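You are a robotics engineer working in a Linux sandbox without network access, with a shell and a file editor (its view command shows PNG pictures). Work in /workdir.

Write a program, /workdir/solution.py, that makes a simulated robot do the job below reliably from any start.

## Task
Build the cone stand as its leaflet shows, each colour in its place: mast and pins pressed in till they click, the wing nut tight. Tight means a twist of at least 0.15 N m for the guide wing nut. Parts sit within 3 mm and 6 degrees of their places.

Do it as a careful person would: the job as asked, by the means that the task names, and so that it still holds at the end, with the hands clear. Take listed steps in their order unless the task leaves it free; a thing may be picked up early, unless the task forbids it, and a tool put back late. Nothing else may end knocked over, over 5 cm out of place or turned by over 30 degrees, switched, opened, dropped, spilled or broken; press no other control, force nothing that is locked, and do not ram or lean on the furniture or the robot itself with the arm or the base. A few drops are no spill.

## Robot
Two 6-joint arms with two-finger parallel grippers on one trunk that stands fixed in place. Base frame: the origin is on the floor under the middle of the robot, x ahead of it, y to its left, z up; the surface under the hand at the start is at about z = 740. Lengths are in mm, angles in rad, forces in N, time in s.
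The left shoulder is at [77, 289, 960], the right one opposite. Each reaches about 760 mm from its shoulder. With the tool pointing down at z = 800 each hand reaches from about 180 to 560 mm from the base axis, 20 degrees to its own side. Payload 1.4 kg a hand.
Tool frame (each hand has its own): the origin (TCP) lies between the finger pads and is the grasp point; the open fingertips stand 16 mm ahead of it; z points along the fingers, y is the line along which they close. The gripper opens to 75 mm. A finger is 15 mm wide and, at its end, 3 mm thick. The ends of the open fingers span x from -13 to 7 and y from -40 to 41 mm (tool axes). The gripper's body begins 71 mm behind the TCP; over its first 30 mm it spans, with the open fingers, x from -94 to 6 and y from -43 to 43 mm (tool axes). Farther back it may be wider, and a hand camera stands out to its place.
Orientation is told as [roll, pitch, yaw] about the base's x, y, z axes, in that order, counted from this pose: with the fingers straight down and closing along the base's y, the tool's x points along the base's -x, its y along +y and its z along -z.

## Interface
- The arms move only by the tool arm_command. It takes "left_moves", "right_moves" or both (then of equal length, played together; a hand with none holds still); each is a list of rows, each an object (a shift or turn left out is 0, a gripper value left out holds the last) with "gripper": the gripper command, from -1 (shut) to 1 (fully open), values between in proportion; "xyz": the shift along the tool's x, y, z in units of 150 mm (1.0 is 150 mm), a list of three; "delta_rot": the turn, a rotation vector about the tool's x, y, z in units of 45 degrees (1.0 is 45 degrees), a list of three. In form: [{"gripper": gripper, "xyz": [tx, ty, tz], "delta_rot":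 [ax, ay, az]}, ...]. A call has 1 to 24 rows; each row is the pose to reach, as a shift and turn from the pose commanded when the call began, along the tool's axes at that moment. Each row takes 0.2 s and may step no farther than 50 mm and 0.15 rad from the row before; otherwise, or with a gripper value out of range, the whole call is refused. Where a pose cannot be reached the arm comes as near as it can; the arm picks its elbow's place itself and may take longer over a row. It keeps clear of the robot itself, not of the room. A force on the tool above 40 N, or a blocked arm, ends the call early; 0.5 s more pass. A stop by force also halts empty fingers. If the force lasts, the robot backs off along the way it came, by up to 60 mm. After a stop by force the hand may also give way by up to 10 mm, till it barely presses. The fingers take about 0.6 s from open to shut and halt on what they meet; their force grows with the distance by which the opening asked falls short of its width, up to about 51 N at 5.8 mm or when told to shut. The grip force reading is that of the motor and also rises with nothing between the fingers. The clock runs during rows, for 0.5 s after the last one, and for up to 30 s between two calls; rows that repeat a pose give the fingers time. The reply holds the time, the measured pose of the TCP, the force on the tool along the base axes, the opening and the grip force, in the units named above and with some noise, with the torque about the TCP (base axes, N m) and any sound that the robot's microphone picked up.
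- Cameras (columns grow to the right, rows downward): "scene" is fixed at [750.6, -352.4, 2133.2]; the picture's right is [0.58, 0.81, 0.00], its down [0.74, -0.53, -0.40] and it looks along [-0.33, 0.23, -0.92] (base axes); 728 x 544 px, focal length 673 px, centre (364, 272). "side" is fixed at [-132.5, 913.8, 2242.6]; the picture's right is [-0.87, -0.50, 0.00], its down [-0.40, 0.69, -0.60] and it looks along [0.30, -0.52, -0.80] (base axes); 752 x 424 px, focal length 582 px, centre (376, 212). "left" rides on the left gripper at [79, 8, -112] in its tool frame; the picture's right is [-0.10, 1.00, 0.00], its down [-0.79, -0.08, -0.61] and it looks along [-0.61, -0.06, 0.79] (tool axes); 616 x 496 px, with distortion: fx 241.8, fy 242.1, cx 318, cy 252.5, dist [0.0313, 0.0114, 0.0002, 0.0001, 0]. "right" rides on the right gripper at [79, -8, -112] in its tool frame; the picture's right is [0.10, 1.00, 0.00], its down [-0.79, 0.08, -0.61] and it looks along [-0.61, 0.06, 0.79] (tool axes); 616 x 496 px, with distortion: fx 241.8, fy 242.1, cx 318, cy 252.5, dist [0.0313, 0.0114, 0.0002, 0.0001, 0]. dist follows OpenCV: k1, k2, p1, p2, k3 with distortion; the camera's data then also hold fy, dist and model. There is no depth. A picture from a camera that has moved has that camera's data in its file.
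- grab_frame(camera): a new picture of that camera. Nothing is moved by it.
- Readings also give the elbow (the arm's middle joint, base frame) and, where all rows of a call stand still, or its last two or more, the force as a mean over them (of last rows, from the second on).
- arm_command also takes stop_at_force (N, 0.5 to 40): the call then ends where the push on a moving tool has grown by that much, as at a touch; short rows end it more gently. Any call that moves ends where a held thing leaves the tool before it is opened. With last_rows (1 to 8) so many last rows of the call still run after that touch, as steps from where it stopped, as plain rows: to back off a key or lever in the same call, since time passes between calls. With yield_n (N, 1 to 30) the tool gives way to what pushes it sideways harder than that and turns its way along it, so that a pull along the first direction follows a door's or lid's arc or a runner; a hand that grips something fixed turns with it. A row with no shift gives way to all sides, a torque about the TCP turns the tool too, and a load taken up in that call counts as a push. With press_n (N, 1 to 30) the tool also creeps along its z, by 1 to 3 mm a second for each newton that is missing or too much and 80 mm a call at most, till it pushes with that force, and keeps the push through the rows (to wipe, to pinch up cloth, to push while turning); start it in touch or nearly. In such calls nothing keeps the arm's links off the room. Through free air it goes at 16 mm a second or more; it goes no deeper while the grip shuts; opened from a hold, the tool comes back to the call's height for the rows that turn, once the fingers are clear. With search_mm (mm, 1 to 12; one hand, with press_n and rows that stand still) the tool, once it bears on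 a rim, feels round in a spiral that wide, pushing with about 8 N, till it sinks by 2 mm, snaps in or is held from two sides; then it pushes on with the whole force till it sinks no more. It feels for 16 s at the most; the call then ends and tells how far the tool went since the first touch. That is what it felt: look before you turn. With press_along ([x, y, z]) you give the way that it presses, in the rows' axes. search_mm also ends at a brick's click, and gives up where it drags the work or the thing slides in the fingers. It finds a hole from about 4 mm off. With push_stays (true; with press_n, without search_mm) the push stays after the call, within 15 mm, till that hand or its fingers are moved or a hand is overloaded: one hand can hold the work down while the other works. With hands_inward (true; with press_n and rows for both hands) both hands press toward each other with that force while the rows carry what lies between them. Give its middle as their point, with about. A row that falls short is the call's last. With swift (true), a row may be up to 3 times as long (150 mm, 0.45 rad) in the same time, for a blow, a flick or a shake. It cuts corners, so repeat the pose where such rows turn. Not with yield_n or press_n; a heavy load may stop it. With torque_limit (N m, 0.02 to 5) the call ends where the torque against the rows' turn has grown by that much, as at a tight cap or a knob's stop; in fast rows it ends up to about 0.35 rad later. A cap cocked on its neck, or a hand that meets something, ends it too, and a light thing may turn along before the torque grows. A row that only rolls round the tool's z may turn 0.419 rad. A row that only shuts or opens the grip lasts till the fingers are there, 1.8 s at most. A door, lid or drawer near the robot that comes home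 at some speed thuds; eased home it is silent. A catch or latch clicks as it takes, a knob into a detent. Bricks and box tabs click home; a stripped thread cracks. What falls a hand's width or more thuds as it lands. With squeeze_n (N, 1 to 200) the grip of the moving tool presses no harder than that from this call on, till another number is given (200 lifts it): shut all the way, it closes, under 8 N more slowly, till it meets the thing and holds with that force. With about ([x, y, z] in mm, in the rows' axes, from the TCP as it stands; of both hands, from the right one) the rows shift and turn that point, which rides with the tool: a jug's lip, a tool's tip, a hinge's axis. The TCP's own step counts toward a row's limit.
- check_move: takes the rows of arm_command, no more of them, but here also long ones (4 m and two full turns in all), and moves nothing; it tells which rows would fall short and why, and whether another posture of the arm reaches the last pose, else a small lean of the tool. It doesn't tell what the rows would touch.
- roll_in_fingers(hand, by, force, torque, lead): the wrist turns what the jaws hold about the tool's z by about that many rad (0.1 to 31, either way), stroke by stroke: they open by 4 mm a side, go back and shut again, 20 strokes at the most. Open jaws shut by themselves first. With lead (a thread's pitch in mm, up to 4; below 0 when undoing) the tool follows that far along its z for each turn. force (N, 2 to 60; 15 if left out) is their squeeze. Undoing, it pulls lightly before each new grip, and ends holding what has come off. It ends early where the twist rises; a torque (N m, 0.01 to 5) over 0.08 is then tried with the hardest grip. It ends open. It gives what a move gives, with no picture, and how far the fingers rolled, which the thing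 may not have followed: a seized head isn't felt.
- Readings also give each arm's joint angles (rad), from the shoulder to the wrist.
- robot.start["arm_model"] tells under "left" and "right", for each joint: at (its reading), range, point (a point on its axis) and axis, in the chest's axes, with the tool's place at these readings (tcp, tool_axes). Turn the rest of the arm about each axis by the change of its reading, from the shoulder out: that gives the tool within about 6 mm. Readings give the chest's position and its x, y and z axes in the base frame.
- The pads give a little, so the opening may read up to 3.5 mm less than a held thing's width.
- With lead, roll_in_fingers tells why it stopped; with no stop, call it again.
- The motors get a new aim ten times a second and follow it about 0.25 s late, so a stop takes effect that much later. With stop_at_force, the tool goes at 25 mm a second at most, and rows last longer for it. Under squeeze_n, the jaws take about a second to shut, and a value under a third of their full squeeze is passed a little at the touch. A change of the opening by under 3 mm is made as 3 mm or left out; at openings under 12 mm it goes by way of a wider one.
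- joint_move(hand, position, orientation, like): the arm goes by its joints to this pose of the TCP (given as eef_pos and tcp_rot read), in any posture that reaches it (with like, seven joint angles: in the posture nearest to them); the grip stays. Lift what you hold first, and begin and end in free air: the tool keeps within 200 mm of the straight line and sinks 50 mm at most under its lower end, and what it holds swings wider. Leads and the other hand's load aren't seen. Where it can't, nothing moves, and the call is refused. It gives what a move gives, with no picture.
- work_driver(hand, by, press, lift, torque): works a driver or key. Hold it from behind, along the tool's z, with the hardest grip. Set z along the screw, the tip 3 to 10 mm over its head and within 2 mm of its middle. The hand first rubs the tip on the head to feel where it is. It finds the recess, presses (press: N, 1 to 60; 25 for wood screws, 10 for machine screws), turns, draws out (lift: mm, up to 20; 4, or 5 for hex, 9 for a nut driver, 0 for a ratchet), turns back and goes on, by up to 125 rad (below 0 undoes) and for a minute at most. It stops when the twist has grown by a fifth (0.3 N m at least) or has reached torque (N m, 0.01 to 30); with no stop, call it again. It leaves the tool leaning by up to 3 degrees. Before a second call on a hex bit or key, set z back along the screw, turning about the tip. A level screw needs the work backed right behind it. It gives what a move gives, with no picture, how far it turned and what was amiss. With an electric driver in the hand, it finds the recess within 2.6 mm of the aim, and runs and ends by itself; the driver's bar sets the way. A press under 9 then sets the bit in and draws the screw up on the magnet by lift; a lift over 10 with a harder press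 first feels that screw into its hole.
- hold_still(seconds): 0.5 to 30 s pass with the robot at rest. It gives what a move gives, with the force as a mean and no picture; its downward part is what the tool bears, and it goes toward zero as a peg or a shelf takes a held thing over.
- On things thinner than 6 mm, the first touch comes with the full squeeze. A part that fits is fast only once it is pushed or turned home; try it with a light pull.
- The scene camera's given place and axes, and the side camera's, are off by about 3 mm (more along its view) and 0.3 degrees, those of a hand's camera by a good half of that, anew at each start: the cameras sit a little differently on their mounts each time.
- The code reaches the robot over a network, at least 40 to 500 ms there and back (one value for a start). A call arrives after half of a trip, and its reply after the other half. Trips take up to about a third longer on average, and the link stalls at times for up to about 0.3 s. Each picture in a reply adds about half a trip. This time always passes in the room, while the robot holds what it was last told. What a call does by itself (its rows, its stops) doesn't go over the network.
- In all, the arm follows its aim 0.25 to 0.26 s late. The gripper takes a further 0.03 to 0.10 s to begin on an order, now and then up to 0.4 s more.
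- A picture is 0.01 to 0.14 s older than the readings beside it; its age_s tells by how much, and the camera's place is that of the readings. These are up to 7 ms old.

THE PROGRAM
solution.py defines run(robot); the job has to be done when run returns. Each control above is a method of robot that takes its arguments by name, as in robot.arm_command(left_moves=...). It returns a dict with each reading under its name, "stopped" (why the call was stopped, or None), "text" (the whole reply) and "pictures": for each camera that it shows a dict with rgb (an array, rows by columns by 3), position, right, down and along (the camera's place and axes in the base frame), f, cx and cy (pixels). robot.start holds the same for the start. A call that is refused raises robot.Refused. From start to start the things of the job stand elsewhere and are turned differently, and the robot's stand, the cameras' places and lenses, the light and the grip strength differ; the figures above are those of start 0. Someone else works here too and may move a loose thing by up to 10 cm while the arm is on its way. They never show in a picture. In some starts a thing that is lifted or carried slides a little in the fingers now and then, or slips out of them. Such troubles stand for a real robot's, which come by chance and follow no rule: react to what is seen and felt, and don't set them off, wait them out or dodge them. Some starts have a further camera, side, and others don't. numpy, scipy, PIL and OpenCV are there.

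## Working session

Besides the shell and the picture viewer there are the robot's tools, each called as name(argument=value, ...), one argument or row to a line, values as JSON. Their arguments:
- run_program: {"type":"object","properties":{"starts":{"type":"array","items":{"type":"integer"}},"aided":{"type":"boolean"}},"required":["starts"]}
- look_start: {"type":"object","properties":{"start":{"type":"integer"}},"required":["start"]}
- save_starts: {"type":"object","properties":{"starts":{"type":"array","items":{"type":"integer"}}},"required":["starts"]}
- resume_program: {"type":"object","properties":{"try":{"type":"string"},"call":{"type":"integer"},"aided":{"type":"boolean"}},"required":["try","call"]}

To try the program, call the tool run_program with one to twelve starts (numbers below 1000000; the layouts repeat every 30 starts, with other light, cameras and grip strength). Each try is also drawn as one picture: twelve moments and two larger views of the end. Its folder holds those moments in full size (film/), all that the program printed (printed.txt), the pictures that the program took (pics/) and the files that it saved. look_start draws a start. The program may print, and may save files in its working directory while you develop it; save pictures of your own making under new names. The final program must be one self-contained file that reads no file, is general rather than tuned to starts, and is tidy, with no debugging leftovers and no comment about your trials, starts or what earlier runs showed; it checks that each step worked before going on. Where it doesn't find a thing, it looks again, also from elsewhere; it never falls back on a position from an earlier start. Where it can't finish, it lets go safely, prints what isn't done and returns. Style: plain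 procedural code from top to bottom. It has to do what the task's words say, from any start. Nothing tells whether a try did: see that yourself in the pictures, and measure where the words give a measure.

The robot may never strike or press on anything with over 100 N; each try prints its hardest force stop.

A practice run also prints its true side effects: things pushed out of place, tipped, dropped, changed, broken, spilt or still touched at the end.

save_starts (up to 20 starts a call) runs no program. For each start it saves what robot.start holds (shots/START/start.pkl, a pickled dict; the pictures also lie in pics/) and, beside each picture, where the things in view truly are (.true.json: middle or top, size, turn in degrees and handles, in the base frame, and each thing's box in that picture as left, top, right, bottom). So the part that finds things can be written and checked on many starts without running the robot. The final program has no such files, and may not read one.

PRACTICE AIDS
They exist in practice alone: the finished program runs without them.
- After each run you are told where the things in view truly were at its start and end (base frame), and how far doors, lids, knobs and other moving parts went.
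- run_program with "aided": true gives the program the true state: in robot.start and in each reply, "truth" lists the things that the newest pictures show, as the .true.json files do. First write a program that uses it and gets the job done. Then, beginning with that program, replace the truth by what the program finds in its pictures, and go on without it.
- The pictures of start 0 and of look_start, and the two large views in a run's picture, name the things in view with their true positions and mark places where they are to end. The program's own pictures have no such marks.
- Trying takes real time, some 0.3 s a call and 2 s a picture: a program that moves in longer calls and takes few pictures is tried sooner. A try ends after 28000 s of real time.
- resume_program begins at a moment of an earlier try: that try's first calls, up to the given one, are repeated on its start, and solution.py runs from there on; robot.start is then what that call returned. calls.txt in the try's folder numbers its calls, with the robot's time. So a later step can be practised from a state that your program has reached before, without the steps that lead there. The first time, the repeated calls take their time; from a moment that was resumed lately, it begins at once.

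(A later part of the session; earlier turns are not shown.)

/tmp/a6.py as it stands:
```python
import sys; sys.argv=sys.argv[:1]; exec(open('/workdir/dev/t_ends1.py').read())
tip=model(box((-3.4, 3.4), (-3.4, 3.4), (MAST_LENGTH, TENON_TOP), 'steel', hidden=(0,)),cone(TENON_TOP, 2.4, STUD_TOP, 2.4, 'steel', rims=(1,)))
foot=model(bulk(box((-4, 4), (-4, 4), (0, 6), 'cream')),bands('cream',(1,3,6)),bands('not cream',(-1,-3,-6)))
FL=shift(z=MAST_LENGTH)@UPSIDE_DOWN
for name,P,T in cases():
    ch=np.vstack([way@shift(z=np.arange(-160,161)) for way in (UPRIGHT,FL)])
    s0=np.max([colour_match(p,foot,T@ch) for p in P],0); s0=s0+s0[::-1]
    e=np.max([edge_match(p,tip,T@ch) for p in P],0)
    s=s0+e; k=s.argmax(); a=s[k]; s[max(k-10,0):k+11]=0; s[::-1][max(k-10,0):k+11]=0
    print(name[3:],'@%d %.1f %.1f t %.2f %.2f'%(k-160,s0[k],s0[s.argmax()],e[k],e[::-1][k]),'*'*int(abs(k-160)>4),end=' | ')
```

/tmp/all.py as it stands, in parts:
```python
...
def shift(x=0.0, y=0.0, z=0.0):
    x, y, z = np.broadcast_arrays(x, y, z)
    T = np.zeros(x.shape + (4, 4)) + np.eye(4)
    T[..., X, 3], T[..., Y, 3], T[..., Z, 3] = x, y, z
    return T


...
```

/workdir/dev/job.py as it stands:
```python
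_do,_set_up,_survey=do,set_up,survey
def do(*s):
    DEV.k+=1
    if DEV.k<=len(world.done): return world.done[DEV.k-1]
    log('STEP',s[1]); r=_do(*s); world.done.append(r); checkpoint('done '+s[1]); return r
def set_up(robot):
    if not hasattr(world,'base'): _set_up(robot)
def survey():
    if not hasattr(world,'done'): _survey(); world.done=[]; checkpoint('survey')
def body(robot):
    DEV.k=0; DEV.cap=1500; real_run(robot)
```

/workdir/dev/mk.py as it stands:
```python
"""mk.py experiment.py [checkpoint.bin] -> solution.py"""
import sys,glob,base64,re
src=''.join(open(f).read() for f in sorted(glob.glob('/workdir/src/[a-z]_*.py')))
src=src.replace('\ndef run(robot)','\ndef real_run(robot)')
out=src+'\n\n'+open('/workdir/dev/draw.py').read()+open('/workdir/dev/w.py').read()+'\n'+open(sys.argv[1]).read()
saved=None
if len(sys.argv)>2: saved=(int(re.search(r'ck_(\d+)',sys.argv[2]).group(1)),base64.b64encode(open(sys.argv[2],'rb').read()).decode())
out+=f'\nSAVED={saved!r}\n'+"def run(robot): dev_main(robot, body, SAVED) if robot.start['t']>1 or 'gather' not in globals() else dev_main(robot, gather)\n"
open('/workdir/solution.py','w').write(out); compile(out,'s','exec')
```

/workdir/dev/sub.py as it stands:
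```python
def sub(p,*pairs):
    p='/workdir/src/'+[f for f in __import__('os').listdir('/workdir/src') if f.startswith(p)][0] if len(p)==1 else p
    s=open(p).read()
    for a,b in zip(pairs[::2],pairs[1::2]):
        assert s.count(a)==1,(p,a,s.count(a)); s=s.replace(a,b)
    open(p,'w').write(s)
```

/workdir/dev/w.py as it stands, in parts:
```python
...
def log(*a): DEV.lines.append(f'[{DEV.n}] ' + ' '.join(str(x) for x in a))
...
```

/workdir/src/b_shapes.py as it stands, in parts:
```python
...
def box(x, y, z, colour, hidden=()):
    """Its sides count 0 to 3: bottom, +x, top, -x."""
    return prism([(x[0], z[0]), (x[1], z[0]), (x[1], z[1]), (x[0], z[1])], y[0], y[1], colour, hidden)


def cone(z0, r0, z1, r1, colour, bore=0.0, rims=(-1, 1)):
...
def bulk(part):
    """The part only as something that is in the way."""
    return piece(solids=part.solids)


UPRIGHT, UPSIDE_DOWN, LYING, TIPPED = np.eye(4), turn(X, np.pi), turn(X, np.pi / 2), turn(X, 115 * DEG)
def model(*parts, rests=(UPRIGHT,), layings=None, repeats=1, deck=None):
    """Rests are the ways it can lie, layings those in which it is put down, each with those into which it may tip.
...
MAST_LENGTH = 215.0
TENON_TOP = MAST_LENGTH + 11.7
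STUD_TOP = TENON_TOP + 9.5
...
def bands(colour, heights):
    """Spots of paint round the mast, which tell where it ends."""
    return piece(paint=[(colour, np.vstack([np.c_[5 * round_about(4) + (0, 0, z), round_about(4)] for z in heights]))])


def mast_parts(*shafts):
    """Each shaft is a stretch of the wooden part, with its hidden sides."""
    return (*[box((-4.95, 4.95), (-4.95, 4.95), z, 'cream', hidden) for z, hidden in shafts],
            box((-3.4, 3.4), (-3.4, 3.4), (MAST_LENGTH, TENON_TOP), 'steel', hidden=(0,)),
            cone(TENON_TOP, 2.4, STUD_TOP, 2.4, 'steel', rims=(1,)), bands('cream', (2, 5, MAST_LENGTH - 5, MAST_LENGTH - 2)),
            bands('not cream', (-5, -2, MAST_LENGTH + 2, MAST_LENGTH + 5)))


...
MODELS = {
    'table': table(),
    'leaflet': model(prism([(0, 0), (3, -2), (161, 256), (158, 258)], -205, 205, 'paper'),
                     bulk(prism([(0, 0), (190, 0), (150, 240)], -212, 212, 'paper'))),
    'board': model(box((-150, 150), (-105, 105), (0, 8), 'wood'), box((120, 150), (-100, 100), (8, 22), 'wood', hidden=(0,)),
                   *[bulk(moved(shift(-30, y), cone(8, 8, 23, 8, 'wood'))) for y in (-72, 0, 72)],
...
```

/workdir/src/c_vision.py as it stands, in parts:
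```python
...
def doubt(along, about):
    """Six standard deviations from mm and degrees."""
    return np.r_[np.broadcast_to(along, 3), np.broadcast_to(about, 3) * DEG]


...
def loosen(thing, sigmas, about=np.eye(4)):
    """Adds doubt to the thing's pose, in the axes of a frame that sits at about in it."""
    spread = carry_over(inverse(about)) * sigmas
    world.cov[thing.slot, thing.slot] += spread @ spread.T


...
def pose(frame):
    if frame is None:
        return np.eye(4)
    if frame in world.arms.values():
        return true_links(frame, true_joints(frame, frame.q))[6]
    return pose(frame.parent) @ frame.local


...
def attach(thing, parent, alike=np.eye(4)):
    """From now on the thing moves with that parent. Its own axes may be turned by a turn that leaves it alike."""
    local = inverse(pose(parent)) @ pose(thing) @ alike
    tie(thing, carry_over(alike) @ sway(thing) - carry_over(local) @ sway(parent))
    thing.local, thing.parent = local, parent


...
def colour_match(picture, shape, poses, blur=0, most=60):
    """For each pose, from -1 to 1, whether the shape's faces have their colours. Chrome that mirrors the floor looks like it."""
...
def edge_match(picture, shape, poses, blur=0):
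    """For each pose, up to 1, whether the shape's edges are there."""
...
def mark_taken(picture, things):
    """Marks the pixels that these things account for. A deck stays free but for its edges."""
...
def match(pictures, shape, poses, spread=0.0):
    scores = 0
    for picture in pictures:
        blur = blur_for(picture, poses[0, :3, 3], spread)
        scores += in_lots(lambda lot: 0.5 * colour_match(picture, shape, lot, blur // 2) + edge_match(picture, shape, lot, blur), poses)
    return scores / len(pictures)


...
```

```bash
cd /workdir && cat > /tmp/p1.py <<'EOF'
import sys; sys.path.insert(0,'/workdir/dev')
from sub import sub
sub('b', '''def mast_parts(*shafts):
    """Each shaft is a stretch of the wooden part, with its hidden sides."""
    return (*[box((-4.95, 4.95), (-4.95, 4.95), z, 'cream', hidden) for z, hidden in shafts],
            box((-3.4, 3.4), (-3.4, 3.4), (MAST_LENGTH, TENON_TOP), 'steel', hidden=(0,)),
            cone(TENON_TOP, 2.4, STUD_TOP, 2.4, 'steel', rims=(1,)), bands('cream', (2, 5, MAST_LENGTH - 5, MAST_LENGTH - 2)),
            bands('not cream', (-5, -2, MAST_LENGTH + 2, MAST_LENGTH + 5)))
''', '''def mast_tip():
    """The tenon and the stud."""
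    return (box((-3.4, 3.4), (-3.4, 3.4), (MAST_LENGTH, TENON_TOP), 'steel', hidden=(0,)),
            cone(TENON_TOP, 2.4, STUD_TOP, 2.4, 'steel', rims=(1,)))
''', '''    'mast': model(*mast_parts(((0, MAST_LENGTH), ())), rests=(LYING,), repeats=4),
    'mast ends': model(*mast_parts(((0, 18), (2,)), ((MAST_LENGTH - 8, MAST_LENGTH), (0,)))),
''', '''    'mast': model(box((-4.95, 4.95), (-4.95, 4.95), (0, MAST_LENGTH), 'cream'), *mast_tip(),
                  bands('cream', (2, 5, MAST_LENGTH - 5, MAST_LENGTH - 2)),
                  bands('not cream', (-5, -2, MAST_LENGTH + 2, MAST_LENGTH + 5)), rests=(LYING,), repeats=4),
    'mast tip': model(*mast_tip()),
    'wood end': model(bulk(box((-4, 4), (-4, 4), (0, 6), 'cream')), bands('cream', (1, 3, 6)), bands('not cream', (-1, -3, -6))),
''')
sub('e', '''    changes = np.vstack([way @ shift(z=np.arange(-70, 71)) for way in (UPRIGHT, shift(z=MAST_LENGTH) @ UPSIDE_DOWN)])
    for picture in pictures:
        mark_taken(picture, ())
    scores = match(pictures, MODELS['mast ends'], pose(mast) @ changes)
    log('ENDS', *['%.2f@%d' % (s.max(), s.argmax() - 70) for s in scores.reshape(2, -1)])
    attach(mast, None, changes[scores.argmax()])
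    loosen(mast, doubt((0, 0, 1), 0))
    this_way, other_way = scores.reshape(2, -1).max(1)
    return this_way > max(0.27, other_way + 0.07) and abs(changes[scores.argmax(), Z, 3]) < 5
''', '''    changes = np.vstack([way @ shift(z=np.arange(-160, 161)) for way in (UPRIGHT, shift(z=MAST_LENGTH) @ UPSIDE_DOWN)])
    for picture in pictures:
        mark_taken(picture, ())
    ends = np.max([colour_match(picture, MODELS['wood end'], pose(mast) @ changes) for picture in pictures], 0)
    tips = np.max([edge_match(picture, MODELS['mast tip'], pose(mast) @ changes) for picture in pictures], 0)
    ends = ends + ends[::-1]
    best = np.argmax(ends + tips)
    log('ENDS', best % 321 - 160, best // 321, ends[best], tips[best], tips[::-1][best])
    if ends[best] < 1.2:
        return False
    if tips[best] < tips[::-1][best] + 0.1:
        attach(mast, None, changes[min(best, len(changes) - 1 - best)])
        return False
    attach(mast, None, changes[best])
    loosen(mast, doubt((0, 0, 1), 0))
    return abs(changes[best, Z, 3]) < 5
''')
EOF
python3 /tmp/p1.py && python3 dev/mk.py dev/job.py && OMP_NUM_THREADS=1 python3 /tmp/a6.py | fold -w 220
```

```text
101:24 @0 1.4 1.0 t 0.04 0.00  | 102:29 @0 1.5 0.9 t 0.55 0.00  | 105:31 @1 1.7 0.4 t 0.30 0.00  | 106:25 @-1 1.6 0.5 t 0.30 0.00  | 106:31 @0 1.7 0.5 t 0.37 0.00  | 109:26 @0 1.6 1.0 t 0.41 0.02  | 111:24 @1 1.6 0.4 t 0
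.15 0.01  | 111:29 @0 1.6 0.3 t 0.46 0.02  | 114:28 @0 1.6 0.5 t 0.42 0.00  | 117:26 @-1 1.4 0.5 t 0.03 0.00  | 117:32 @0 1.4 0.4 t 0.31 0.00  | 117:39 @0 1.6 0.5 t 0.43 0.03  | 119:25 @0 1.4 0.4 t 0.37 0.00  | 119:31 @1
 1.8 0.0 t 0.27 0.00  | 99:26 @0 1.6 1.0 t 0.50 0.01  | 1:27 @1 1.7 0.5 t 0.32 0.00  | 1:32 @0 1.8 0.9 t 0.41 0.00  | 117:26 @0 1.3 0.7 t 0.46 0.00  | 117:32 @1 1.3 0.4 t 0.27 0.00  | 1:25 @0 1.6 0.4 t 0.51 0.00  | 1:30 
@0 1.7 0.9 t 0.33 0.00  | 31:26 @0 1.5 0.6 t 0.50 0.00  | 31:31 @0 1.5 0.9 t 0.31 0.00  | 121:26 @0 1.3 0.8 t 0.54 0.00  | 121:32 @1 1.7 0.8 t 0.31 0.00  | 123:28 @0 1.7 1.0 t 0.34 0.02  | 124:26 @1 1.8 1.0 t 0.22 0.04  
| 126:26 @1 1.8 0.8 t 0.15 0.00  | 126:30 @1 1.7 0.6 t 0.24 0.00  | 128:26 @0 1.8 0.5 t 0.20 0.11  | 128:31 @0 1.7 0.4 t 0.41 0.02  | 130:26 @1 1.6 0.7 t 0.25 0.01  | 131:23 @-129 1.1 0.9 t 0.02 0.00 * | 134:26 @0 1.5 0.
5 t 0.47 0.00  | 142:29 @0 1.7 0.9 t 0.33 0.00  | 147:31 @1 1.6 0.2 t 0.24 0.00  | 149:27 @0 1.7 0.5 t 0.29 0.00  | 149:35 @0 1.6 0.2 t 0.47 0.00  | 124:25 @0 1.8 1.0 t 0.27 0.07  | 131:24 @0 1.7 0.9 t 0.26 -0.01  | 131:
29 @1 1.6 1.0 t 0.23 0.00  | 134:27 @1 1.5 0.5 t 0.35 0.00  | 145:25 @0 1.3 1.0 t 0.15 0.02  | 145:29 @1 1.3 0.9 t 0.21 0.00  | 145:38 @322 1.5 0.5 t 0.05 0.02 * | 145:45 @0 1.7 1.0 t 0.06 0.00  | 147:31 @0 1.5 0.2 t 0.3
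5 0.00  | 149:25 @0 1.8 0.6 t 0.33 0.00  | 149:31 @0 1.6 0.1 t 0.50 0.00  | 
```

```bash
cd /workdir && cat > /tmp/p1.py <<'EOF'
import sys; sys.path.insert(0,'/workdir/dev')
from sub import sub
sub('e', '''    if ends[best] < 1.2:
        return False
    if tips[best] < tips[::-1][best] + 0.1:
        attach(mast, None, changes[min(best, len(changes) - 1 - best)])
        return False
    attach(mast, None, changes[best])
    loosen(mast, doubt((0, 0, 1), 0))
    return abs(changes[best, Z, 3]) < 5
''', '''    if ends[best] < 1.2:
        return False
    way_is_clear = tips[best] > tips[reverse] + 0.1
    attach(mast, None, changes[best if way_is_clear else min(best, reverse)])
    loosen(mast, doubt((0, 0, 1), 0))
    return way_is_clear and abs(changes[best, Z, 3]) < 5
''', '''    best = np.argmax(ends + tips)
''', '''    best = np.argmax(ends + tips)
    reverse = len(changes) - 1 - best
''')
EOF
python3 /tmp/p1.py && python3 dev/mk.py dev/job.py && cat dev/cks2.txt | head -20; cat dev/par.sh; cat dev/mk.py; cat dev/job.py
```

```text
/workdir/runs/035_start0/ck_0019.bin
/workdir/runs/029_start1/ck_0019.bin
/workdir/runs/036_start62/ck_0018.bin
/workdir/runs/044_start3/ck_0019.bin
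/workdir/runs/029_start5/ck_0018.bin
/workdir/runs/035_start6/ck_0018.bin
/workdir/runs/036_start67/ck_0019.bin
/workdir/runs/029_start8/ck_0019.bin
/workdir/runs/031_start10/ck_0019.bin
/workdir/runs/044_start11/ck_0017.bin
/workdir/runs/029_start14/ck_0019.bin
/workdir/runs/043_start17/ck_0018.bin
/workdir/runs/043_start18/ck_0018.bin
/workdir/runs/043_start20/ck_0018.bin
/workdir/runs/036_start82/ck_0018.bin
/workdir/runs/044_start23/ck_0019.bin
/workdir/runs/034_start25/ck_0019.bin
/workdir/runs/044_start26/ck_0018.bin
/workdir/runs/044_start28/ck_0018.bin
#!/bin/bash
# par.sh script file... : two at a time
s=$1; shift; export OMP_NUM_THREADS=1; printf '%s\n' "$@" | xargs -P2 -n1 python3 $s 2>&1 | cut -c1-600
"""mk.py experiment.py [checkpoint.bin] -> solution.py"""
import sys,glob,base64,re
src=''.join(open(f).read() for f in sorted(glob.glob('/workdir/src/[a-z]_*.py')))
src=src.replace('\ndef run(robot)','\ndef real_run(robot)')
out=src+'\n\n'+open('/workdir/dev/draw.py').read()+open('/workdir/dev/w.py').read()+'\n'+open(sys.argv[1]).read()
saved=None
if len(sys.argv)>2: saved=(int(re.search(r'ck_(\d+)',sys.argv[2]).group(1)),base64.b64encode(open(sys.argv[2],'rb').read()).decode())
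out+=f'\nSAVED={saved!r}\n'+"def run(robot): dev_main(robot, body, SAVED) if robot.start['t']>1 or 'gather' not in globals() else dev_main(robot, gather)\n"
open('/workdir/solution.py','w').write(out); compile(out,'s','exec')
_do,_set_up,_survey=do,set_up,survey
def do(*s):
    DEV.k+=1
    if DEV.k<=len(world.done): return world.done[DEV.k-1]
    log('STEP',s[1]); r=_do(*s); world.done.append(r); checkpoint('done '+s[1]); return r
def set_up(robot):
    if not hasattr(world,'base'): _set_up(robot)
def survey():
    if not hasattr(world,'done'): _survey(); world.done=[]; checkpoint('survey')
def body(robot):
    DEV.k=0; DEV.cap=1500; real_run(robot)
```

```bash
cd /workdir && time dev/par.sh dev/mock2.py /workdir/runs/044_start26/ck_0018.bin /workdir/runs/044_start28/ck_0018.bin /workdir/runs/036_start82/ck_0018.bin /workdir/runs/044_start3/ck_0019.bin
```

```text
044_start28 cpu 19 robot 975 mas:l6/2.0 strokes19
044_start26 cpu 20 robot 972 mas:l9/1.5 col:r8/3.0 strokes19
036_start82 cpu 22 robot 973 mas:r50/1.4 STOP strokes13
044_start3 cpu 28 robot 1030 mas:l9/2.3 gui:r87/2.2 gap-2 strokes19
real	0m49.251s
user	1m29.423s
sys	0m0.519s
```

```bash
cd /workdir && cat src/f_grasp.py src/h_nut.py
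```

```text
# ---------------------------------------------------------------- ways to hold the parts

def grips(points, pitches, ahead, width, spare, yaws=(0,), best=20, cost=0.0, axes=UPRIGHT):
    """Grips on points of the part that lie so far ahead of the TCP. Rows of (tool pose, ahead, width, opening, cost)."""
    return [(shift(*point) @ axes @ tool_pose((0, 0, 0), yaw * DEG, pitch * DEG) @ shift(-0.1 * ahead, 0, -ahead),
             ahead, width, width + 2 * spare, cost + abs(pitch - best) / 100 + 0.03 * i)
            for i, point in enumerate(points) for yaw in yaws for pitch in pitches]


def spins(count):
    return turn(Z, np.arange(count) * 2 * np.pi / count)


def handling(holds, alike, squeeze, lift, entry, leeway=2.0, picks=None, press=0.0, slack=0.8, short=0.0, enough=5.0, pinch=0.0,
             stray=np.inf):
    """Alike are the turns that leave the part the same, picks those by which a grip may be turned to pick it up.
    Lift frees the part from its peg, entry is how far it slides into its place, and press the force that it may need there.
    The hand can bring it to so far short of its place; from enough over that it finds its way by itself.
    A soft part is held with the fingers open by pinch. One that lands farther aside than stray has slid off its peg."""
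    poses, aheads, widths, openings, costs = map(np.array, zip(*holds))
    return Record(poses=poses, aheads=aheads, widths=widths, openings=openings, costs=costs, alike=alike, squeeze=squeeze, lift=lift,
                  entry=entry, leeway=leeway, picks=alike if picks is None else picks, press=press, slack=slack, short=short, enough=enough, pinch=pinch,
                  stray=stray)


def askew(how):
    """The same grips, tilted sideways about their points. They only do for moving a part to a better place."""
    points = shift(z=how.aheads)
    holds = [hold for roll in (-20, -10, 10, 20) for hold in zip(how.poses @ points @ turn(X, roll * DEG) @ inverse(points), how.aheads,
                                                                 how.widths + 1, how.openings + 3, how.costs + abs(roll) / 40)]
    return handling(holds, how.picks, how.squeeze, how.lift, how.entry)


STEEP = range(-30, 66, 5)
ALL_ROUND = [*range(-120, -30, 10), *range(-30, 96, 5), 100, 110, 120]
FLIPPED = shift(z=14) @ UPSIDE_DOWN
SPOOL = handling(grips([(0, 0, 92)], ALL_ROUND, 2, 47, 12), spins(24), 20, 15, 70, slack=1.5, enough=21)
HANDLING = {
    'mast': handling(grips([(0, 0, z) for z in (85, 100, 115, 135, 150)], [-90, -70, *range(45, 96, 5)], 7, 10, 9, best=60), spins(4), 200, 45, 35,
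                     picks=np.vstack([spins(4) @ turn(Z, roll * DEG) for roll in (0, -8, 8, -16, 16)]), press=30),
    'collar': handling(grips([(0, 0, 9)], range(0, 101, 5), 10, 26, 8, best=45), spins(4), 12, 15, 45,
                       picks=np.vstack([way @ spins(4) @ turn(Z, off * DEG) for way in (UPRIGHT, FLIPPED) for off in (0, -14, 14)])),
    'pin': handling(grips([(0, 0, 42), (0, 0, 60)], ALL_ROUND, 3, 5.8, 10), spins(24), 200, 25, 12, press=30),
    'dish': handling(grips([(0, 0, 12.5)], STEEP, 11, 17.4, 9), spins(24), 30, 15, 78, enough=23),
    'pad': handling(grips([(0, 0, 3)], STEEP, 8, 55, 6), spins(24), 30, 15, 68, leeway=1.2, slack=1.5, short=7, enough=2, pinch=50.5),
    'holder': handling(grips([(0, 0, 38)], ALL_ROUND, 5, 36.6, 10), spins(24), 25, 15, 62, enough=18),
    'gold': SPOOL, 'blue': SPOOL, 'white': SPOOL,
    'guide': handling(grips([(0, 0, 8)], STEEP, 9, 20, 8, yaws=(0, 180))
                      + grips([(-32, 0, 5), (-48, 0, 5)], STEEP, 10, 12, 8, yaws=(0, 180), cost=0.6), spins(1), 200, 25, 22, enough=6.5),
    'washer': handling([grip for pitch in STEEP for grip in grips([(0, 0, 2 + abs(pitch) / 35)], [pitch], 10.2, 18, 7)],
                       spins(24), 7, 15, 9, leeway=1.0, enough=6.5, stray=2.8),
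    'nut': handling([grip for spare, cost in ((6, 0), (3.5, 0.5))
                     for grip in grips([(0, 0, 12)], [*range(-90, 161, 10), 95], 9, 34.7, spare, (90,), 30, cost)]
                    + grips([(0, 0, 12)], range(50, 141, 10), 9, 34.7, 6, (76, 104), 30, 0.3)
                    + grips([(0, 0, 4.4)], range(-30, 61, 10), 14, 9.5, 6.5, (0, 180), 20, 3, LYING), spins(2), 30, 15, 8),
}
DISH_FLOOR = handling(grips([(-24, 0, 9)], range(30, 56, 5), 16, 0, 0, best=45), spins(24), 200, 0, 0)
CAUTIONS = 1, 0.5, 0, -0.5
REACH_IN = 40.0
LET_GO = 8.0


def make_seat(kind, parent, local):
    """A place for a part, with the turns that will do there and the moves for which the hand needs room."""
    how = HANDLING[kind]
    return Record(kind=kind, parent=parent, local=local, turn=UPRIGHT, turns=dict.fromkeys(SIDE, how.alike),
                  moves=shift(z=np.array([how.entry / 2, how.entry + 13])))


def seat_pose(seat):
    return pose(seat.parent) @ seat.local


def floor_lift(thing, T, tools, openings):
    """How far the tool must be raised for the fingertips to stay on the floor on which the thing lies at T."""
    underside = apply(T, thing.model.skin)[:, Z].min()
    lying = underside < floor_under(apply(T, thing.model.middle[None]), *known('rack'))[0] + 3
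    tips = apply(tools, np.array([(-3, 0, 16), (6, 0, 16)]))[..., Z].min(-1) - abs(tools[..., Z, Y]) * (openings / 2 + 3.4)
    return lying * np.clip(underside + 0.8 - tips, 0, 10)


def holds_at(arm, thing, T, turns, moves, poses, openings, caution, press=0.0):
    """For each of these grips, the cost of holding the thing at T, turned in the best of these ways, and of moving it on."""
    if not len(turns):
        return Record(costs=np.full(len(poses), np.inf), turns=poses)
    kept = thing.local, thing.parent
    thing.local, thing.parent = T, None
    openings = np.tile(openings, len(turns))
    tools = (T @ turns[:, None] @ poses).reshape(-1, 4, 4)
    lifts = floor_lift(thing, T, tools, openings)
    tools = shift(z=lifts) @ tools
    way = np.stack([tools @ shift(z=-back) for back in np.linspace(0, REACH_IN * min(1 + caution, 1), 3)]
                   + [shift(*T[:3, 3]) @ move @ shift(*-T[:3, 3]) @ tools for move in moves])
    room, slopes = reach_room(arm, way).min(0), abs(tools[:, Z, Y])
    over_a_wing = (thing.kind == 'nut' and caution >= 0) & (lifts > 1) & (slopes * openings > 6.5)
    gaps = np.where((room > 0.01 + 0.03 * caution) & (slopes < 0.55) & ~over_a_wing, 40.0, -10.0)
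    for i, tried in enumerate(way):
        for opening in np.unique(openings):
            left = (gaps > 2 * caution - 2) & (openings == opening)
            if left.any():
                gaps[left] = np.minimum(gaps[left], hand_gaps(arm, tried[left], opening, (thing,) * (i > 2), False, 4 + 4 * caution))
    thing.local, thing.parent = kept
    joints = joints_at(arm, tools)
    bends = press / 1000 * np.linalg.norm(jacobian(arm.hand, joints)[:, Z] / STIFFNESS, axis=1)
    costs = (0.04 / (abs(room) + 0.03) + 1.5 / (np.maximum(gaps, 0) + 2) + 0.2 * abs(joints[:, 5]) + slopes * (2 + lifts ** 2 / 2)
             + 6 * np.maximum(bends - 0.42, 0) - 0.3 * np.minimum(gaps, 0))
    costs = np.where(gaps > 2 * caution - 2, costs + world.variety * world.random.random(len(costs)), np.inf).reshape(len(turns), -1)
    return Record(costs=costs.min(0), turns=turns[costs.argmin(0)])


def lift_for(thing):
    return HANDLING[thing.kind].lift + thing.caught * HANDLING[thing.kind].entry


def pick_holds(thing, T, caution, laying=False):
    how = HANDLING[thing.kind]
    turns = how.alike if laying else how.picks
    return {hand: holds_at(arm, thing, T, turns, [shift(z=lift_for(thing))], how.poses, how.openings, caution)
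            for hand, arm in world.arms.items()}


def seat_holds(thing, seat, caution):
    how, caution = HANDLING[thing.kind], max(caution, 0)
    return {hand: holds_at(arm, thing, seat_pose(seat), seat.turns[hand], seat.moves, how.poses, how.widths + LET_GO, caution, how.press)
            for hand, arm in world.arms.items()}


def present_hold(arm, T, turns, moves, caution):
    """The cost of bringing the load to T as it truly sits in the fingers, and the turn that suits best, or None."""
    holds = holds_at(arm, arm.load, T, turns, moves, inverse(arm.load.local)[None], [arm.width + LET_GO], caution)
    return Record(cost=holds.costs[0], turn=holds.turns[0]) if np.isfinite(holds.costs[0]) else None


def best_hold(thing, here, there, how=None):
    """The cheapest hand and grip that will do at both places, or None."""
    how = how or HANDLING[thing.kind]
    choices = [(here[hand].costs + there[hand].costs + how.costs, hand) for hand in SIDE]
    costs, hand = min(choices, key=lambda choice: choice[0].min())
    i = costs.argmin()
    if np.isfinite(costs[i]):
        return Record(cost=costs[i], thing=thing, arm=world.arms[hand], how=how, grip=i, pick=here[hand].turns[i])
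    return None


def hold_in_place(thing, how):
    """The best hold on a thing that is not to be lifted."""
    for caution in CAUTIONS:
        holds = {hand: holds_at(arm, thing, pose(thing), how.picks, [shift(z=5)], how.poses, how.openings, caution)
                 for hand, arm in world.arms.items()}
        hold = best_hold(thing, holds, holds, how)
        if hold:
            return hold
    raise Trouble(f'no hand gets to the {thing.kind}')


def free_spots(thing):
    """Spots where the thing could be put down, those with the most room for a hand first. The mast can lie on the bare base."""
    reach = min(thing.model.radius, 45)
    x, y = np.meshgrid(np.arange(230, 620, 15), np.arange(-480, 481, 15))
    spots = np.c_[x.ravel(), y.ravel(), np.full(x.size, TABLE + 6)]
    around = spots + (1.5 * reach + 10) * round_about(8)[:, None]
    floors = floor_under(around)
    spots[:, Z] = floors[0] + 6
    spots = spots[on_table(around).all(0) & (np.ptp(floors, axis=0) == 0) & (floors[0] < TABLE + 10)]
    others = [other for other in known() if other.kind != 'table' and other is not thing]
    skins = np.vstack([apply(pose(other), other.model.skin) for other in others])
    low, high = (cKDTree(skins[skins[:, Z] > TABLE + z]).query(spots + (0, 0, 1.5 * z))[0] for z in (10, 60))
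    handy = 2 * np.minimum(low - reach, 45) + 0.5 * np.minimum(high, 200) - 0.2 * abs(np.hypot(spots[:, X] - 60, abs(spots[:, Y]) - 300) - 320)
    chosen = list(apply(pose(world.base), np.array([(-10, 0, 26)]))) if thing.kind == 'mast' else []
    for spot in spots[np.argsort(-handy)]:
        if len(chosen) < 12 and all(np.linalg.norm(spot - other) > 70 for other in chosen):
            chosen.append(spot)
    return chosen


def resting_poses(thing, spot):
    """The ways to lay the thing on that spot. Each comes with the poses in which it may come to rest."""
    shape = thing.model
    for rests in shape.layings:
        for yaw in np.arange(0, 360 // (shape.repeats or 360) if rests[0] is UPRIGHT else 360, 30) * DEG:
            poses = [laid_down(thing, shift(*spot) @ turn(Z, yaw) @ rest @ shift(*-shape.middle)) for rest in rests]
            skin = apply(poses[0], shape.skin)
            if ball_gaps(None, skin[None] + (0, 0, 14), 0.0, (thing,), other=False)[0] > 11 and on_table(skin).all():
                yield poses


def plan_stop(thing, first_leg, seat, caution):
    """A place on the table from which the thing can be taken to its seat, in one leg or else in two.
    first_leg tells the hold by which it gets to a place. Returns that hold and the place, or None."""
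    there = seat_holds(thing, seat, caution)
    if not any(np.isfinite(holds.costs).any() for holds in there.values()):
        return None
    stops, plans, how = [], [], HANDLING[thing.kind]
    for count, spot in enumerate(free_spots(thing)):
        for poses in resting_poses(thing, spot):
            holds = [pick_holds(thing, T, caution) for T in poses]
            lays = holds[0] if how.picks is how.alike else pick_holds(thing, poses[0], caution, laying=True)
            first, lasts = first_leg(poses[0], lays), [best_hold(thing, here, there) for here in holds]
            last = sum(last.cost if last else 20 + 100 * (caution > 0) for last in lasts) / len(lasts)
            stops.append(Record(pose=poses[0], holds=holds[0], lays=lays, first=first, last=last))
            if first and lasts[0] and last < 20:
                plans.append((first.cost + last, first, poses[0]))
        if plans and count >= 2 and min(plan[0] for plan in plans) < 10:
            break
    if not plans:
        plans = [(stop.first.cost + onward.last, stop.first, stop.pose) for stop in stops if stop.first
                 for onward in stops if onward.last < 20 and best_hold(thing, stop.holds, onward.lays)]
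    return min(plans, key=lambda plan: plan[0])[1:] if plans else None


def plan_pick(things, seat):
    """The hold that takes one of the things to the seat or, if none does that, to a place from which one does.
    Less room is put up with only where there is no other way. With no way at all, None."""
    for caution in CAUTIONS:
        there = seat_holds(things[0], seat, caution)
        heres = [pick_holds(thing, pose(thing), caution) for thing in things]
        direct = [hold for hold in (best_hold(thing, here, there) for thing, here in zip(things, heres)) if hold]
        if direct:
            return min(direct, key=lambda hold: hold.cost)
        cheapest = [min(holds.costs.min() for holds in here.values()) for here in heres]
        thing, here = things[np.argmin(cheapest)], heres[np.argmin(cheapest)]
        if caution < 1 and np.isfinite(min(cheapest)):
            plan = plan_stop(thing, lambda T, holds: best_hold(thing, here, holds), seat, caution)
            if plan:
                return plan[0]
    return None


# ---------------------------------------------------------------- the wing nut
# No hand can stand upright over the stud, so the hand leans and swings round it, a quarter of a turn at a time.

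THREAD = 1.0
ROUND_WINGS = 48.0
SNUG, TIGHT = 0.28, 0.42  # N m as read, the friction of the joints included
STEM = handling(grips([(-48, 0, 4), (-34, 0, 4)], STEEP, 9, 12, 8, best=40)
                + grips([(-75, -60, 4), (-75, 60, 4)], STEEP, 9, 14, 8, yaws=(90, 270), best=40, cost=0.3), spins(1), 200, 0, 0)


def about_stud(seat, tool, angles):
    """The tool's poses as it turns about the stud."""
    return seat_pose(seat) @ turn(Z, angles) @ inverse(seat_pose(seat)) @ tool


def start_thread(seat):
    """Sets the nut on the stud and turns it in as far as the wrist goes. A light pull tells whether the thread has taken."""
    seat.turns = dict.fromkeys(SIDE, spins(36))
    seat.moves = [shift(z=8), shift(z=21), turn(Z, -20 * DEG) @ shift(z=5), turn(Z, -40 * DEG) @ shift(z=5)]
    arm = take(seat)
    hover(arm, seat)
    watch(arm)
    make_way(arm)
    for aside in ASIDE:
        aim(arm, seat, 11, aside, 0.6)
        checkpoint('aimed')
        sink(arm, seat, aside, 3, 5)
        tools = about_stud(seat, pose(arm.tool), -np.arange(0, 91, 5) * DEG)
        tools = tools[np.cumprod(reach_room(arm, tools) > 0.02) > 0]
        tools = tools[np.cumprod(hand_gaps(arm, tools, arm.opening, (arm.load, *known('washer', 'mast'))) > 0) > 0]
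        if len(tools):
            play(arm, joints_at(arm, tools), touching=True, force=3)
        push(arm, 0)
        low = offset_from(seat, arm.load)
        glide(arm, shift(z=7) @ pose(arm.tool), 3, touching=True)
        log('PULL', 5 * len(tools), low, offset_from(seat, arm.load))
        if offset_from(seat, arm.load)[Z] < low[Z] + 3.5:
            arm.load.built = True
            attach(let_go(arm), seat.parent)
            return
    raise Trouble('the nut does not take the thread')


def turning_tools(seat, pitch, yaws):
    """The tool's poses with the fingers on both sides of the nut, and their lower corners just over the washer."""
    return shift(*seat_pose(seat)[:3, 3]) @ turn(Z, yaws) @ tool_pose((8, 0, 2.5), 0, pitch) @ shift(-6, 0, -16)


def plan_strokes(nut, seat):
    """The arm and pitch for the longest stroke, up to a quarter of a turn, and the yaws along it."""
    yaws, plans = np.arange(120, -121, -5) * DEG, []
    for arm in world.arms.values():
        for pitch in np.arange(35, 71, 2.5) * DEG:
            tools = turning_tools(seat, pitch, yaws)
            room = reach_room(arm, tools)
            gaps = np.zeros(len(yaws))
            if (room > 0.02).any():
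                gaps[room > 0.02] = hand_gaps(arm, tools[room > 0.02], ROUND_WINGS, (nut,), other=False)
            costs = np.where(gaps > 0, 0.08 / (abs(room) + 0.03) + 2 / (abs(gaps) + 2), np.inf)
            plans += [(costs[i:i + count].max() + (19 - count) / 2 + abs(pitch - 0.9) + world.variety * world.random.random(),
                       arm, pitch, yaws[i:i + count]) for count in range(9, 20) for i in range(len(yaws) - count)]
    cost, arm, pitch, yaws = min(plans, key=lambda plan: plan[0])
    if np.isinf(cost):
        raise Trouble('no hand gets round the nut')
    log('STROKES', arm.hand, '%.2f' % cost, pitch / DEG, yaws[[0, -1]] / DEG)
    return arm, pitch, yaws


def yaw_of(arm):
    across = pose(arm.tool)[:3, Y]
    return np.arctan2(-across[X], across[Y])


def twist_on(arm, seat):
    """The torque with which the nut holds the hand back."""
    return (arm.moment + np.cross((pose(arm.tool) - seat_pose(seat))[:3, 3] / 1000, arm.force))[Z]


def release_nut(arm):
    """Fingers that have met over the hub are lifted out from between the wings before they open."""
    if arm.opening < 1.5:
        glide(arm, shift(z=18) @ pose(arm.tool), 6)
    set_grip(arm, ROUND_WINGS)


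def grip_nut(arm, tool, squeeze):
    """Returns whether the fingers have found the nut, if need be a little lower down."""
    for drop in (0, 1.5, 3):
        settle(arm, shift(z=-drop) @ tool, np.zeros(3), np.array([2.5, 2.5, 1.3]), 3)
        set_grip(arm, 0, squeeze_n=squeeze)
        if arm.opening > 1.5:
            return True
        release_nut(arm)
    return False


def tighten(arm, seat, tool_at, last, enough):
    """Turns on little by little, in the hardest grip, as long as the nut is stiff. Returns whether it is tight."""
    set_grip(arm, 0, squeeze_n=200)
    twists = [0.0]
    for yaw in np.arange(yaw_of(arm) - DEG, last - 3 * DEG, -1.5 * DEG):
        play(arm, joints_at(arm, tool_at(np.array([yaw, yaw]))), touching=True)
        twists.append(twist_on(arm, seat))
        log('   twist %.2f at %.1f of %.1f w %.1f' % (twists[-1], yaw_of(arm) / DEG, yaw / DEG, arm.opening))
        if np.mean(twists[-2:]) > enough:
            return True
        if len(twists) > 5 and np.mean(twists[-3:]) < 0.17:
            break
    return False


def stroke(arm, seat, tool_at, last, firm, enough):
    """Turns the nut to the last yaw, more slowly in a firm grip, or till it is tight. Returns whether it is."""
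    for _ in range(8):
        if yaw_of(arm) < last + 4 * DEG or arm.opening < 1.5:
            break
        yaws = np.unique(np.maximum(yaw_of(arm) - (2 if firm else 5) * DEG * np.arange(1, 20), last))[::-1]
        reply = play(arm, joints_at(arm, tool_at(np.r_[yaws, yaws[-1]])), touching=True, torque_limit=0.18)
        log('   stroke w %.1f twist %.2f at %.0f of %.0f' % (arm.opening, twist_on(arm, seat), yaw_of(arm) / DEG, last / DEG), firm, reply['stopped'])
        if 'torque grew' in reply['text'] or twist_on(arm, seat) > 0.24:
            firm = True
            if tighten(arm, seat, tool_at, last, enough):
                return True
    return False


def find_on_stud(nut, seat, picture):
    """Finds how high the nut stands and how it is turned."""
    tried = (shift(z=np.arange(0, 9, 0.5))[:, None] @ turn(Z, np.arange(0, 180, 6) * DEG)).reshape(-1, 4, 4)
    mark_taken(picture, ())
    scores = edge_match(picture, nut.model, seat_pose(seat) @ tried, 1)
    put(nut, seat.local @ tried[scores.argmax()], doubt(0.5, (1, 1, 5)), seat.parent)
    log('ON STUD %.2f' % scores.max(), show(tried[scores.argmax()]))


def guide_skew(picture):
    """Follows the guide, which rises and turns under the nut. Returns how far it is turned on the base."""
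    guide, = known('guide')
    loosen(guide, doubt(0, (0.5, 2, 2)))
    home_in(guide, [picture], doubt(0.1, (1, 3, 4)))
    fit([picture], [thing for thing in known() if thing.kind != 'nut'])
    log('GUIDE', show(inverse(pose(world.base)) @ pose(guide)), sig(guide, world.base))
    return pose_step(inverse(pose(world.base)) @ pose(guide))[5]


def straighten(seat):
    """Turns the guide back till its bar lies along the row of cones."""
    guide, = known('guide')
    hold = hold_in_place(guide, STEM)
    close_on(hold)
    start, turned = pose(hold.arm.tool), 0.0
    for _ in range(9):
        skew = guide_skew(photograph(hold.arm.hand)[0])
        if abs(skew) < 0.6 * DEG:
            break
        turned -= np.clip(skew, -2 * DEG, 2 * DEG)
        glide(hold.arm, about_stud(seat, start, turned), touching=True)
    push(hold.arm, 0)
    draw_back(hold.arm, STEM.openings[hold.grip])


def turn_down(nut, seat, enough):
    """A light grip runs the nut down, and a firm one turns it on till its twist is enough. Returns the guide's skew."""
    arm, pitch, yaws = plan_strokes(nut, seat)
    wings = np.arctan2(pose(nut)[Y, X], pose(nut)[X, X])
    first = yaws[np.argmin(np.maximum(abs(np.sin(2 * (yaws[:-3] - wings))), 0.3))]
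    free_turns = offset_from(seat, nut)[Z] / THREAD - 2

    def tool_at(angles):
        return turning_tools(seat, pitch, angles)

    make_way(arm)
    arm.opening = ROUND_WINGS
    travel(arm, joints_at(arm, shift(z=28) @ tool_at(first)), ROUND_WINGS)
    review(photograph(arm.hand))
    glide(arm, tool_at(first), 6)
    checkpoint('round')
    for count in range(60):
        if count % 2 == 0:
            guide_skew(photograph(arm.hand)[0])
        if not grip_nut(arm, tool_at(first), 12 if free_turns > 0 else 200):
            nut.built = False
            lose(nut, 'is no longer on the stud')
        tight = stroke(arm, seat, tool_at, yaws[-1], free_turns <= 0, enough)
        if tight:
            checkpoint('tight')
            push(arm, 0)
        release_nut(arm)
        if tight:
            break
        free_turns, first = free_turns - (first - yaw_of(arm)) / (2 * np.pi), yaws[0]
        play(arm, joints_at(arm, tool_at(np.r_[np.linspace(yaw_of(arm), first, 14)[1:], first])))
    picture, = photograph(arm.hand)
    skew = guide_skew(picture)
    find_on_stud(nut, seat, picture)
    glide(arm, shift(z=28) @ pose(arm.tool), 6)
    if not tight or offset_from(seat, nut)[Z] > 3:
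        raise Trouble('the nut is not tight on the washer')
    return skew


def screw_on(seat):
    """The nut drags the guide round till it clamps it, so the guide is straightened once the nut is snug."""
    nut = next(thing for thing in world.things if thing.kind == 'nut')
    if not nut.built:
        start_thread(seat)
    checkpoint('started')
    for enough in (SNUG, TIGHT, TIGHT, TIGHT):
        if abs(turn_down(nut, seat, enough)) > (2 if enough == TIGHT else 1) * DEG:
            straighten(seat)
        elif enough == TIGHT:
            return nut
    raise Trouble('the guide does not stay straight')
```

```bash
cd /workdir && V=1 dev/par.sh dev/mock2.py /workdir/runs/036_start82/ck_0018.bin | tail -22 | cut -c1-200; cat dev/mock2.py | head -70
```

```text
036_start82 cpu 21 robot 973 mas:r50/1.4 col:r10/1.3 STOP col:r12/1.2 pin:r22/0.9 pin:r21/0.8 dis:l11/1.1 dis:l13/1.2 dis:l16/1.3 pad:r17/1.5 pad:r13/1.5 pad:r11/1.4 hol:r24/1.1 hol:r25/1.3 hol:r19/1.
"""kinematic mock of the whole job on surveyed worlds: mock2.py ck.bin ..."""
import sys; sys.path.insert(0,'/workdir/dev'); import rp, time, traceback
DEV.shots=False
M=Record(t=0,ev=[],worst=40)
def checkpoint(name=''): pass
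def play(arm,joints,opening=None,touching=False,**o):
    if opening is not None: arm.opening=opening
    if not arm.load and len(joints)<30:
        g=hand_gaps(arm,true_links(arm,joints[-1:])[6]@arm.tool.local,arm.opening).min()
        if g<-1.5: M.ev.append('gap%.0f'%g)
    arm.q=readings_for(arm,joints[-1]); M.t+=0.2*len(joints)+0.9; return {'stopped':None,'text':''}
def push(arm,force,drop=0): world.clicks+=force>15; M.t+=1.5; return {'stopped':None,'text':''}
def set_grip(arm,opening,rows=1,**o): arm.opening=opening or arm.width; M.t+=2
def photograph(*n): M.t+=1; return [Record()]
def review(p): return set(known())
def fit(p,things=None,trial=False): return {t:(1,100) for t in known()}
def home_in(*a): pass
def aim_roughly(p): pass
def match_ends(*a): pass
def mark_taken(*a): pass
def colour_match(*a): return [1]
def examine(thing,point,radius):
    M.ev.append('STOP')
    if not look_from_near(point,150): M.ev.append('nolook')
    return True
def hunt(thing,everywhere): return False
def guide_skew(p): return 0
def screw_on(seat):
    nut=next(x for x in world.things if x.kind=='nut'); put(nut,seat.local,np.zeros(6),seat.parent)
    a,p,y=plan_strokes(nut,seat); M.ev.append('strokes%d'%len(y)); straighten(seat); return nut
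def check_mast(m): pass
def find_load(*a): pass
_pick=pick_up
def pick_up(hold): M.ev.append(f'{hold.thing.kind[:3]}:{hold.arm.hand[0]}{hold.grip}/{hold.cost:.1f}' if os.environ.get('V') or hold.cost>1.8 or hold.thing.kind=='mast' else ''); _pick(hold)
import builtins
def print(*a,**k): M.ev.append('['+' '.join(map(str,a))+']')
_do=do
def do(*s):
    try: return _do(*s)
    except Trouble as e:
        print('FAIL',e); th=next(x for x in world.things if x.kind==s[1] and not x.built); put(th,shift(*s[3:]),np.zeros(6),s[2]); th.built=True
        for a in world.arms.values(): a.load=None
        return th
for path in sys.argv[1:]:
    ck0(path); world.variety=0; world.clicks=0; world.slip=None; world.shyness=0; M.ev=[]; M.t=0; t0=time.time()
    for x in world.things: x.last_seen=None; x.perch=None; x.misses=0; x.caught=False
    for a in world.arms.values(): a.grip_point=np.zeros(3); a.droop=np.zeros(6)
    build()
    builtins.print(path.split('/')[-2],'cpu %.0f robot %.0f'%(time.time()-t0,M.t),' '.join(e for i,e in enumerate(M.ev) if e and e not in M.ev[max(0,i-1):i]),flush=True)
```

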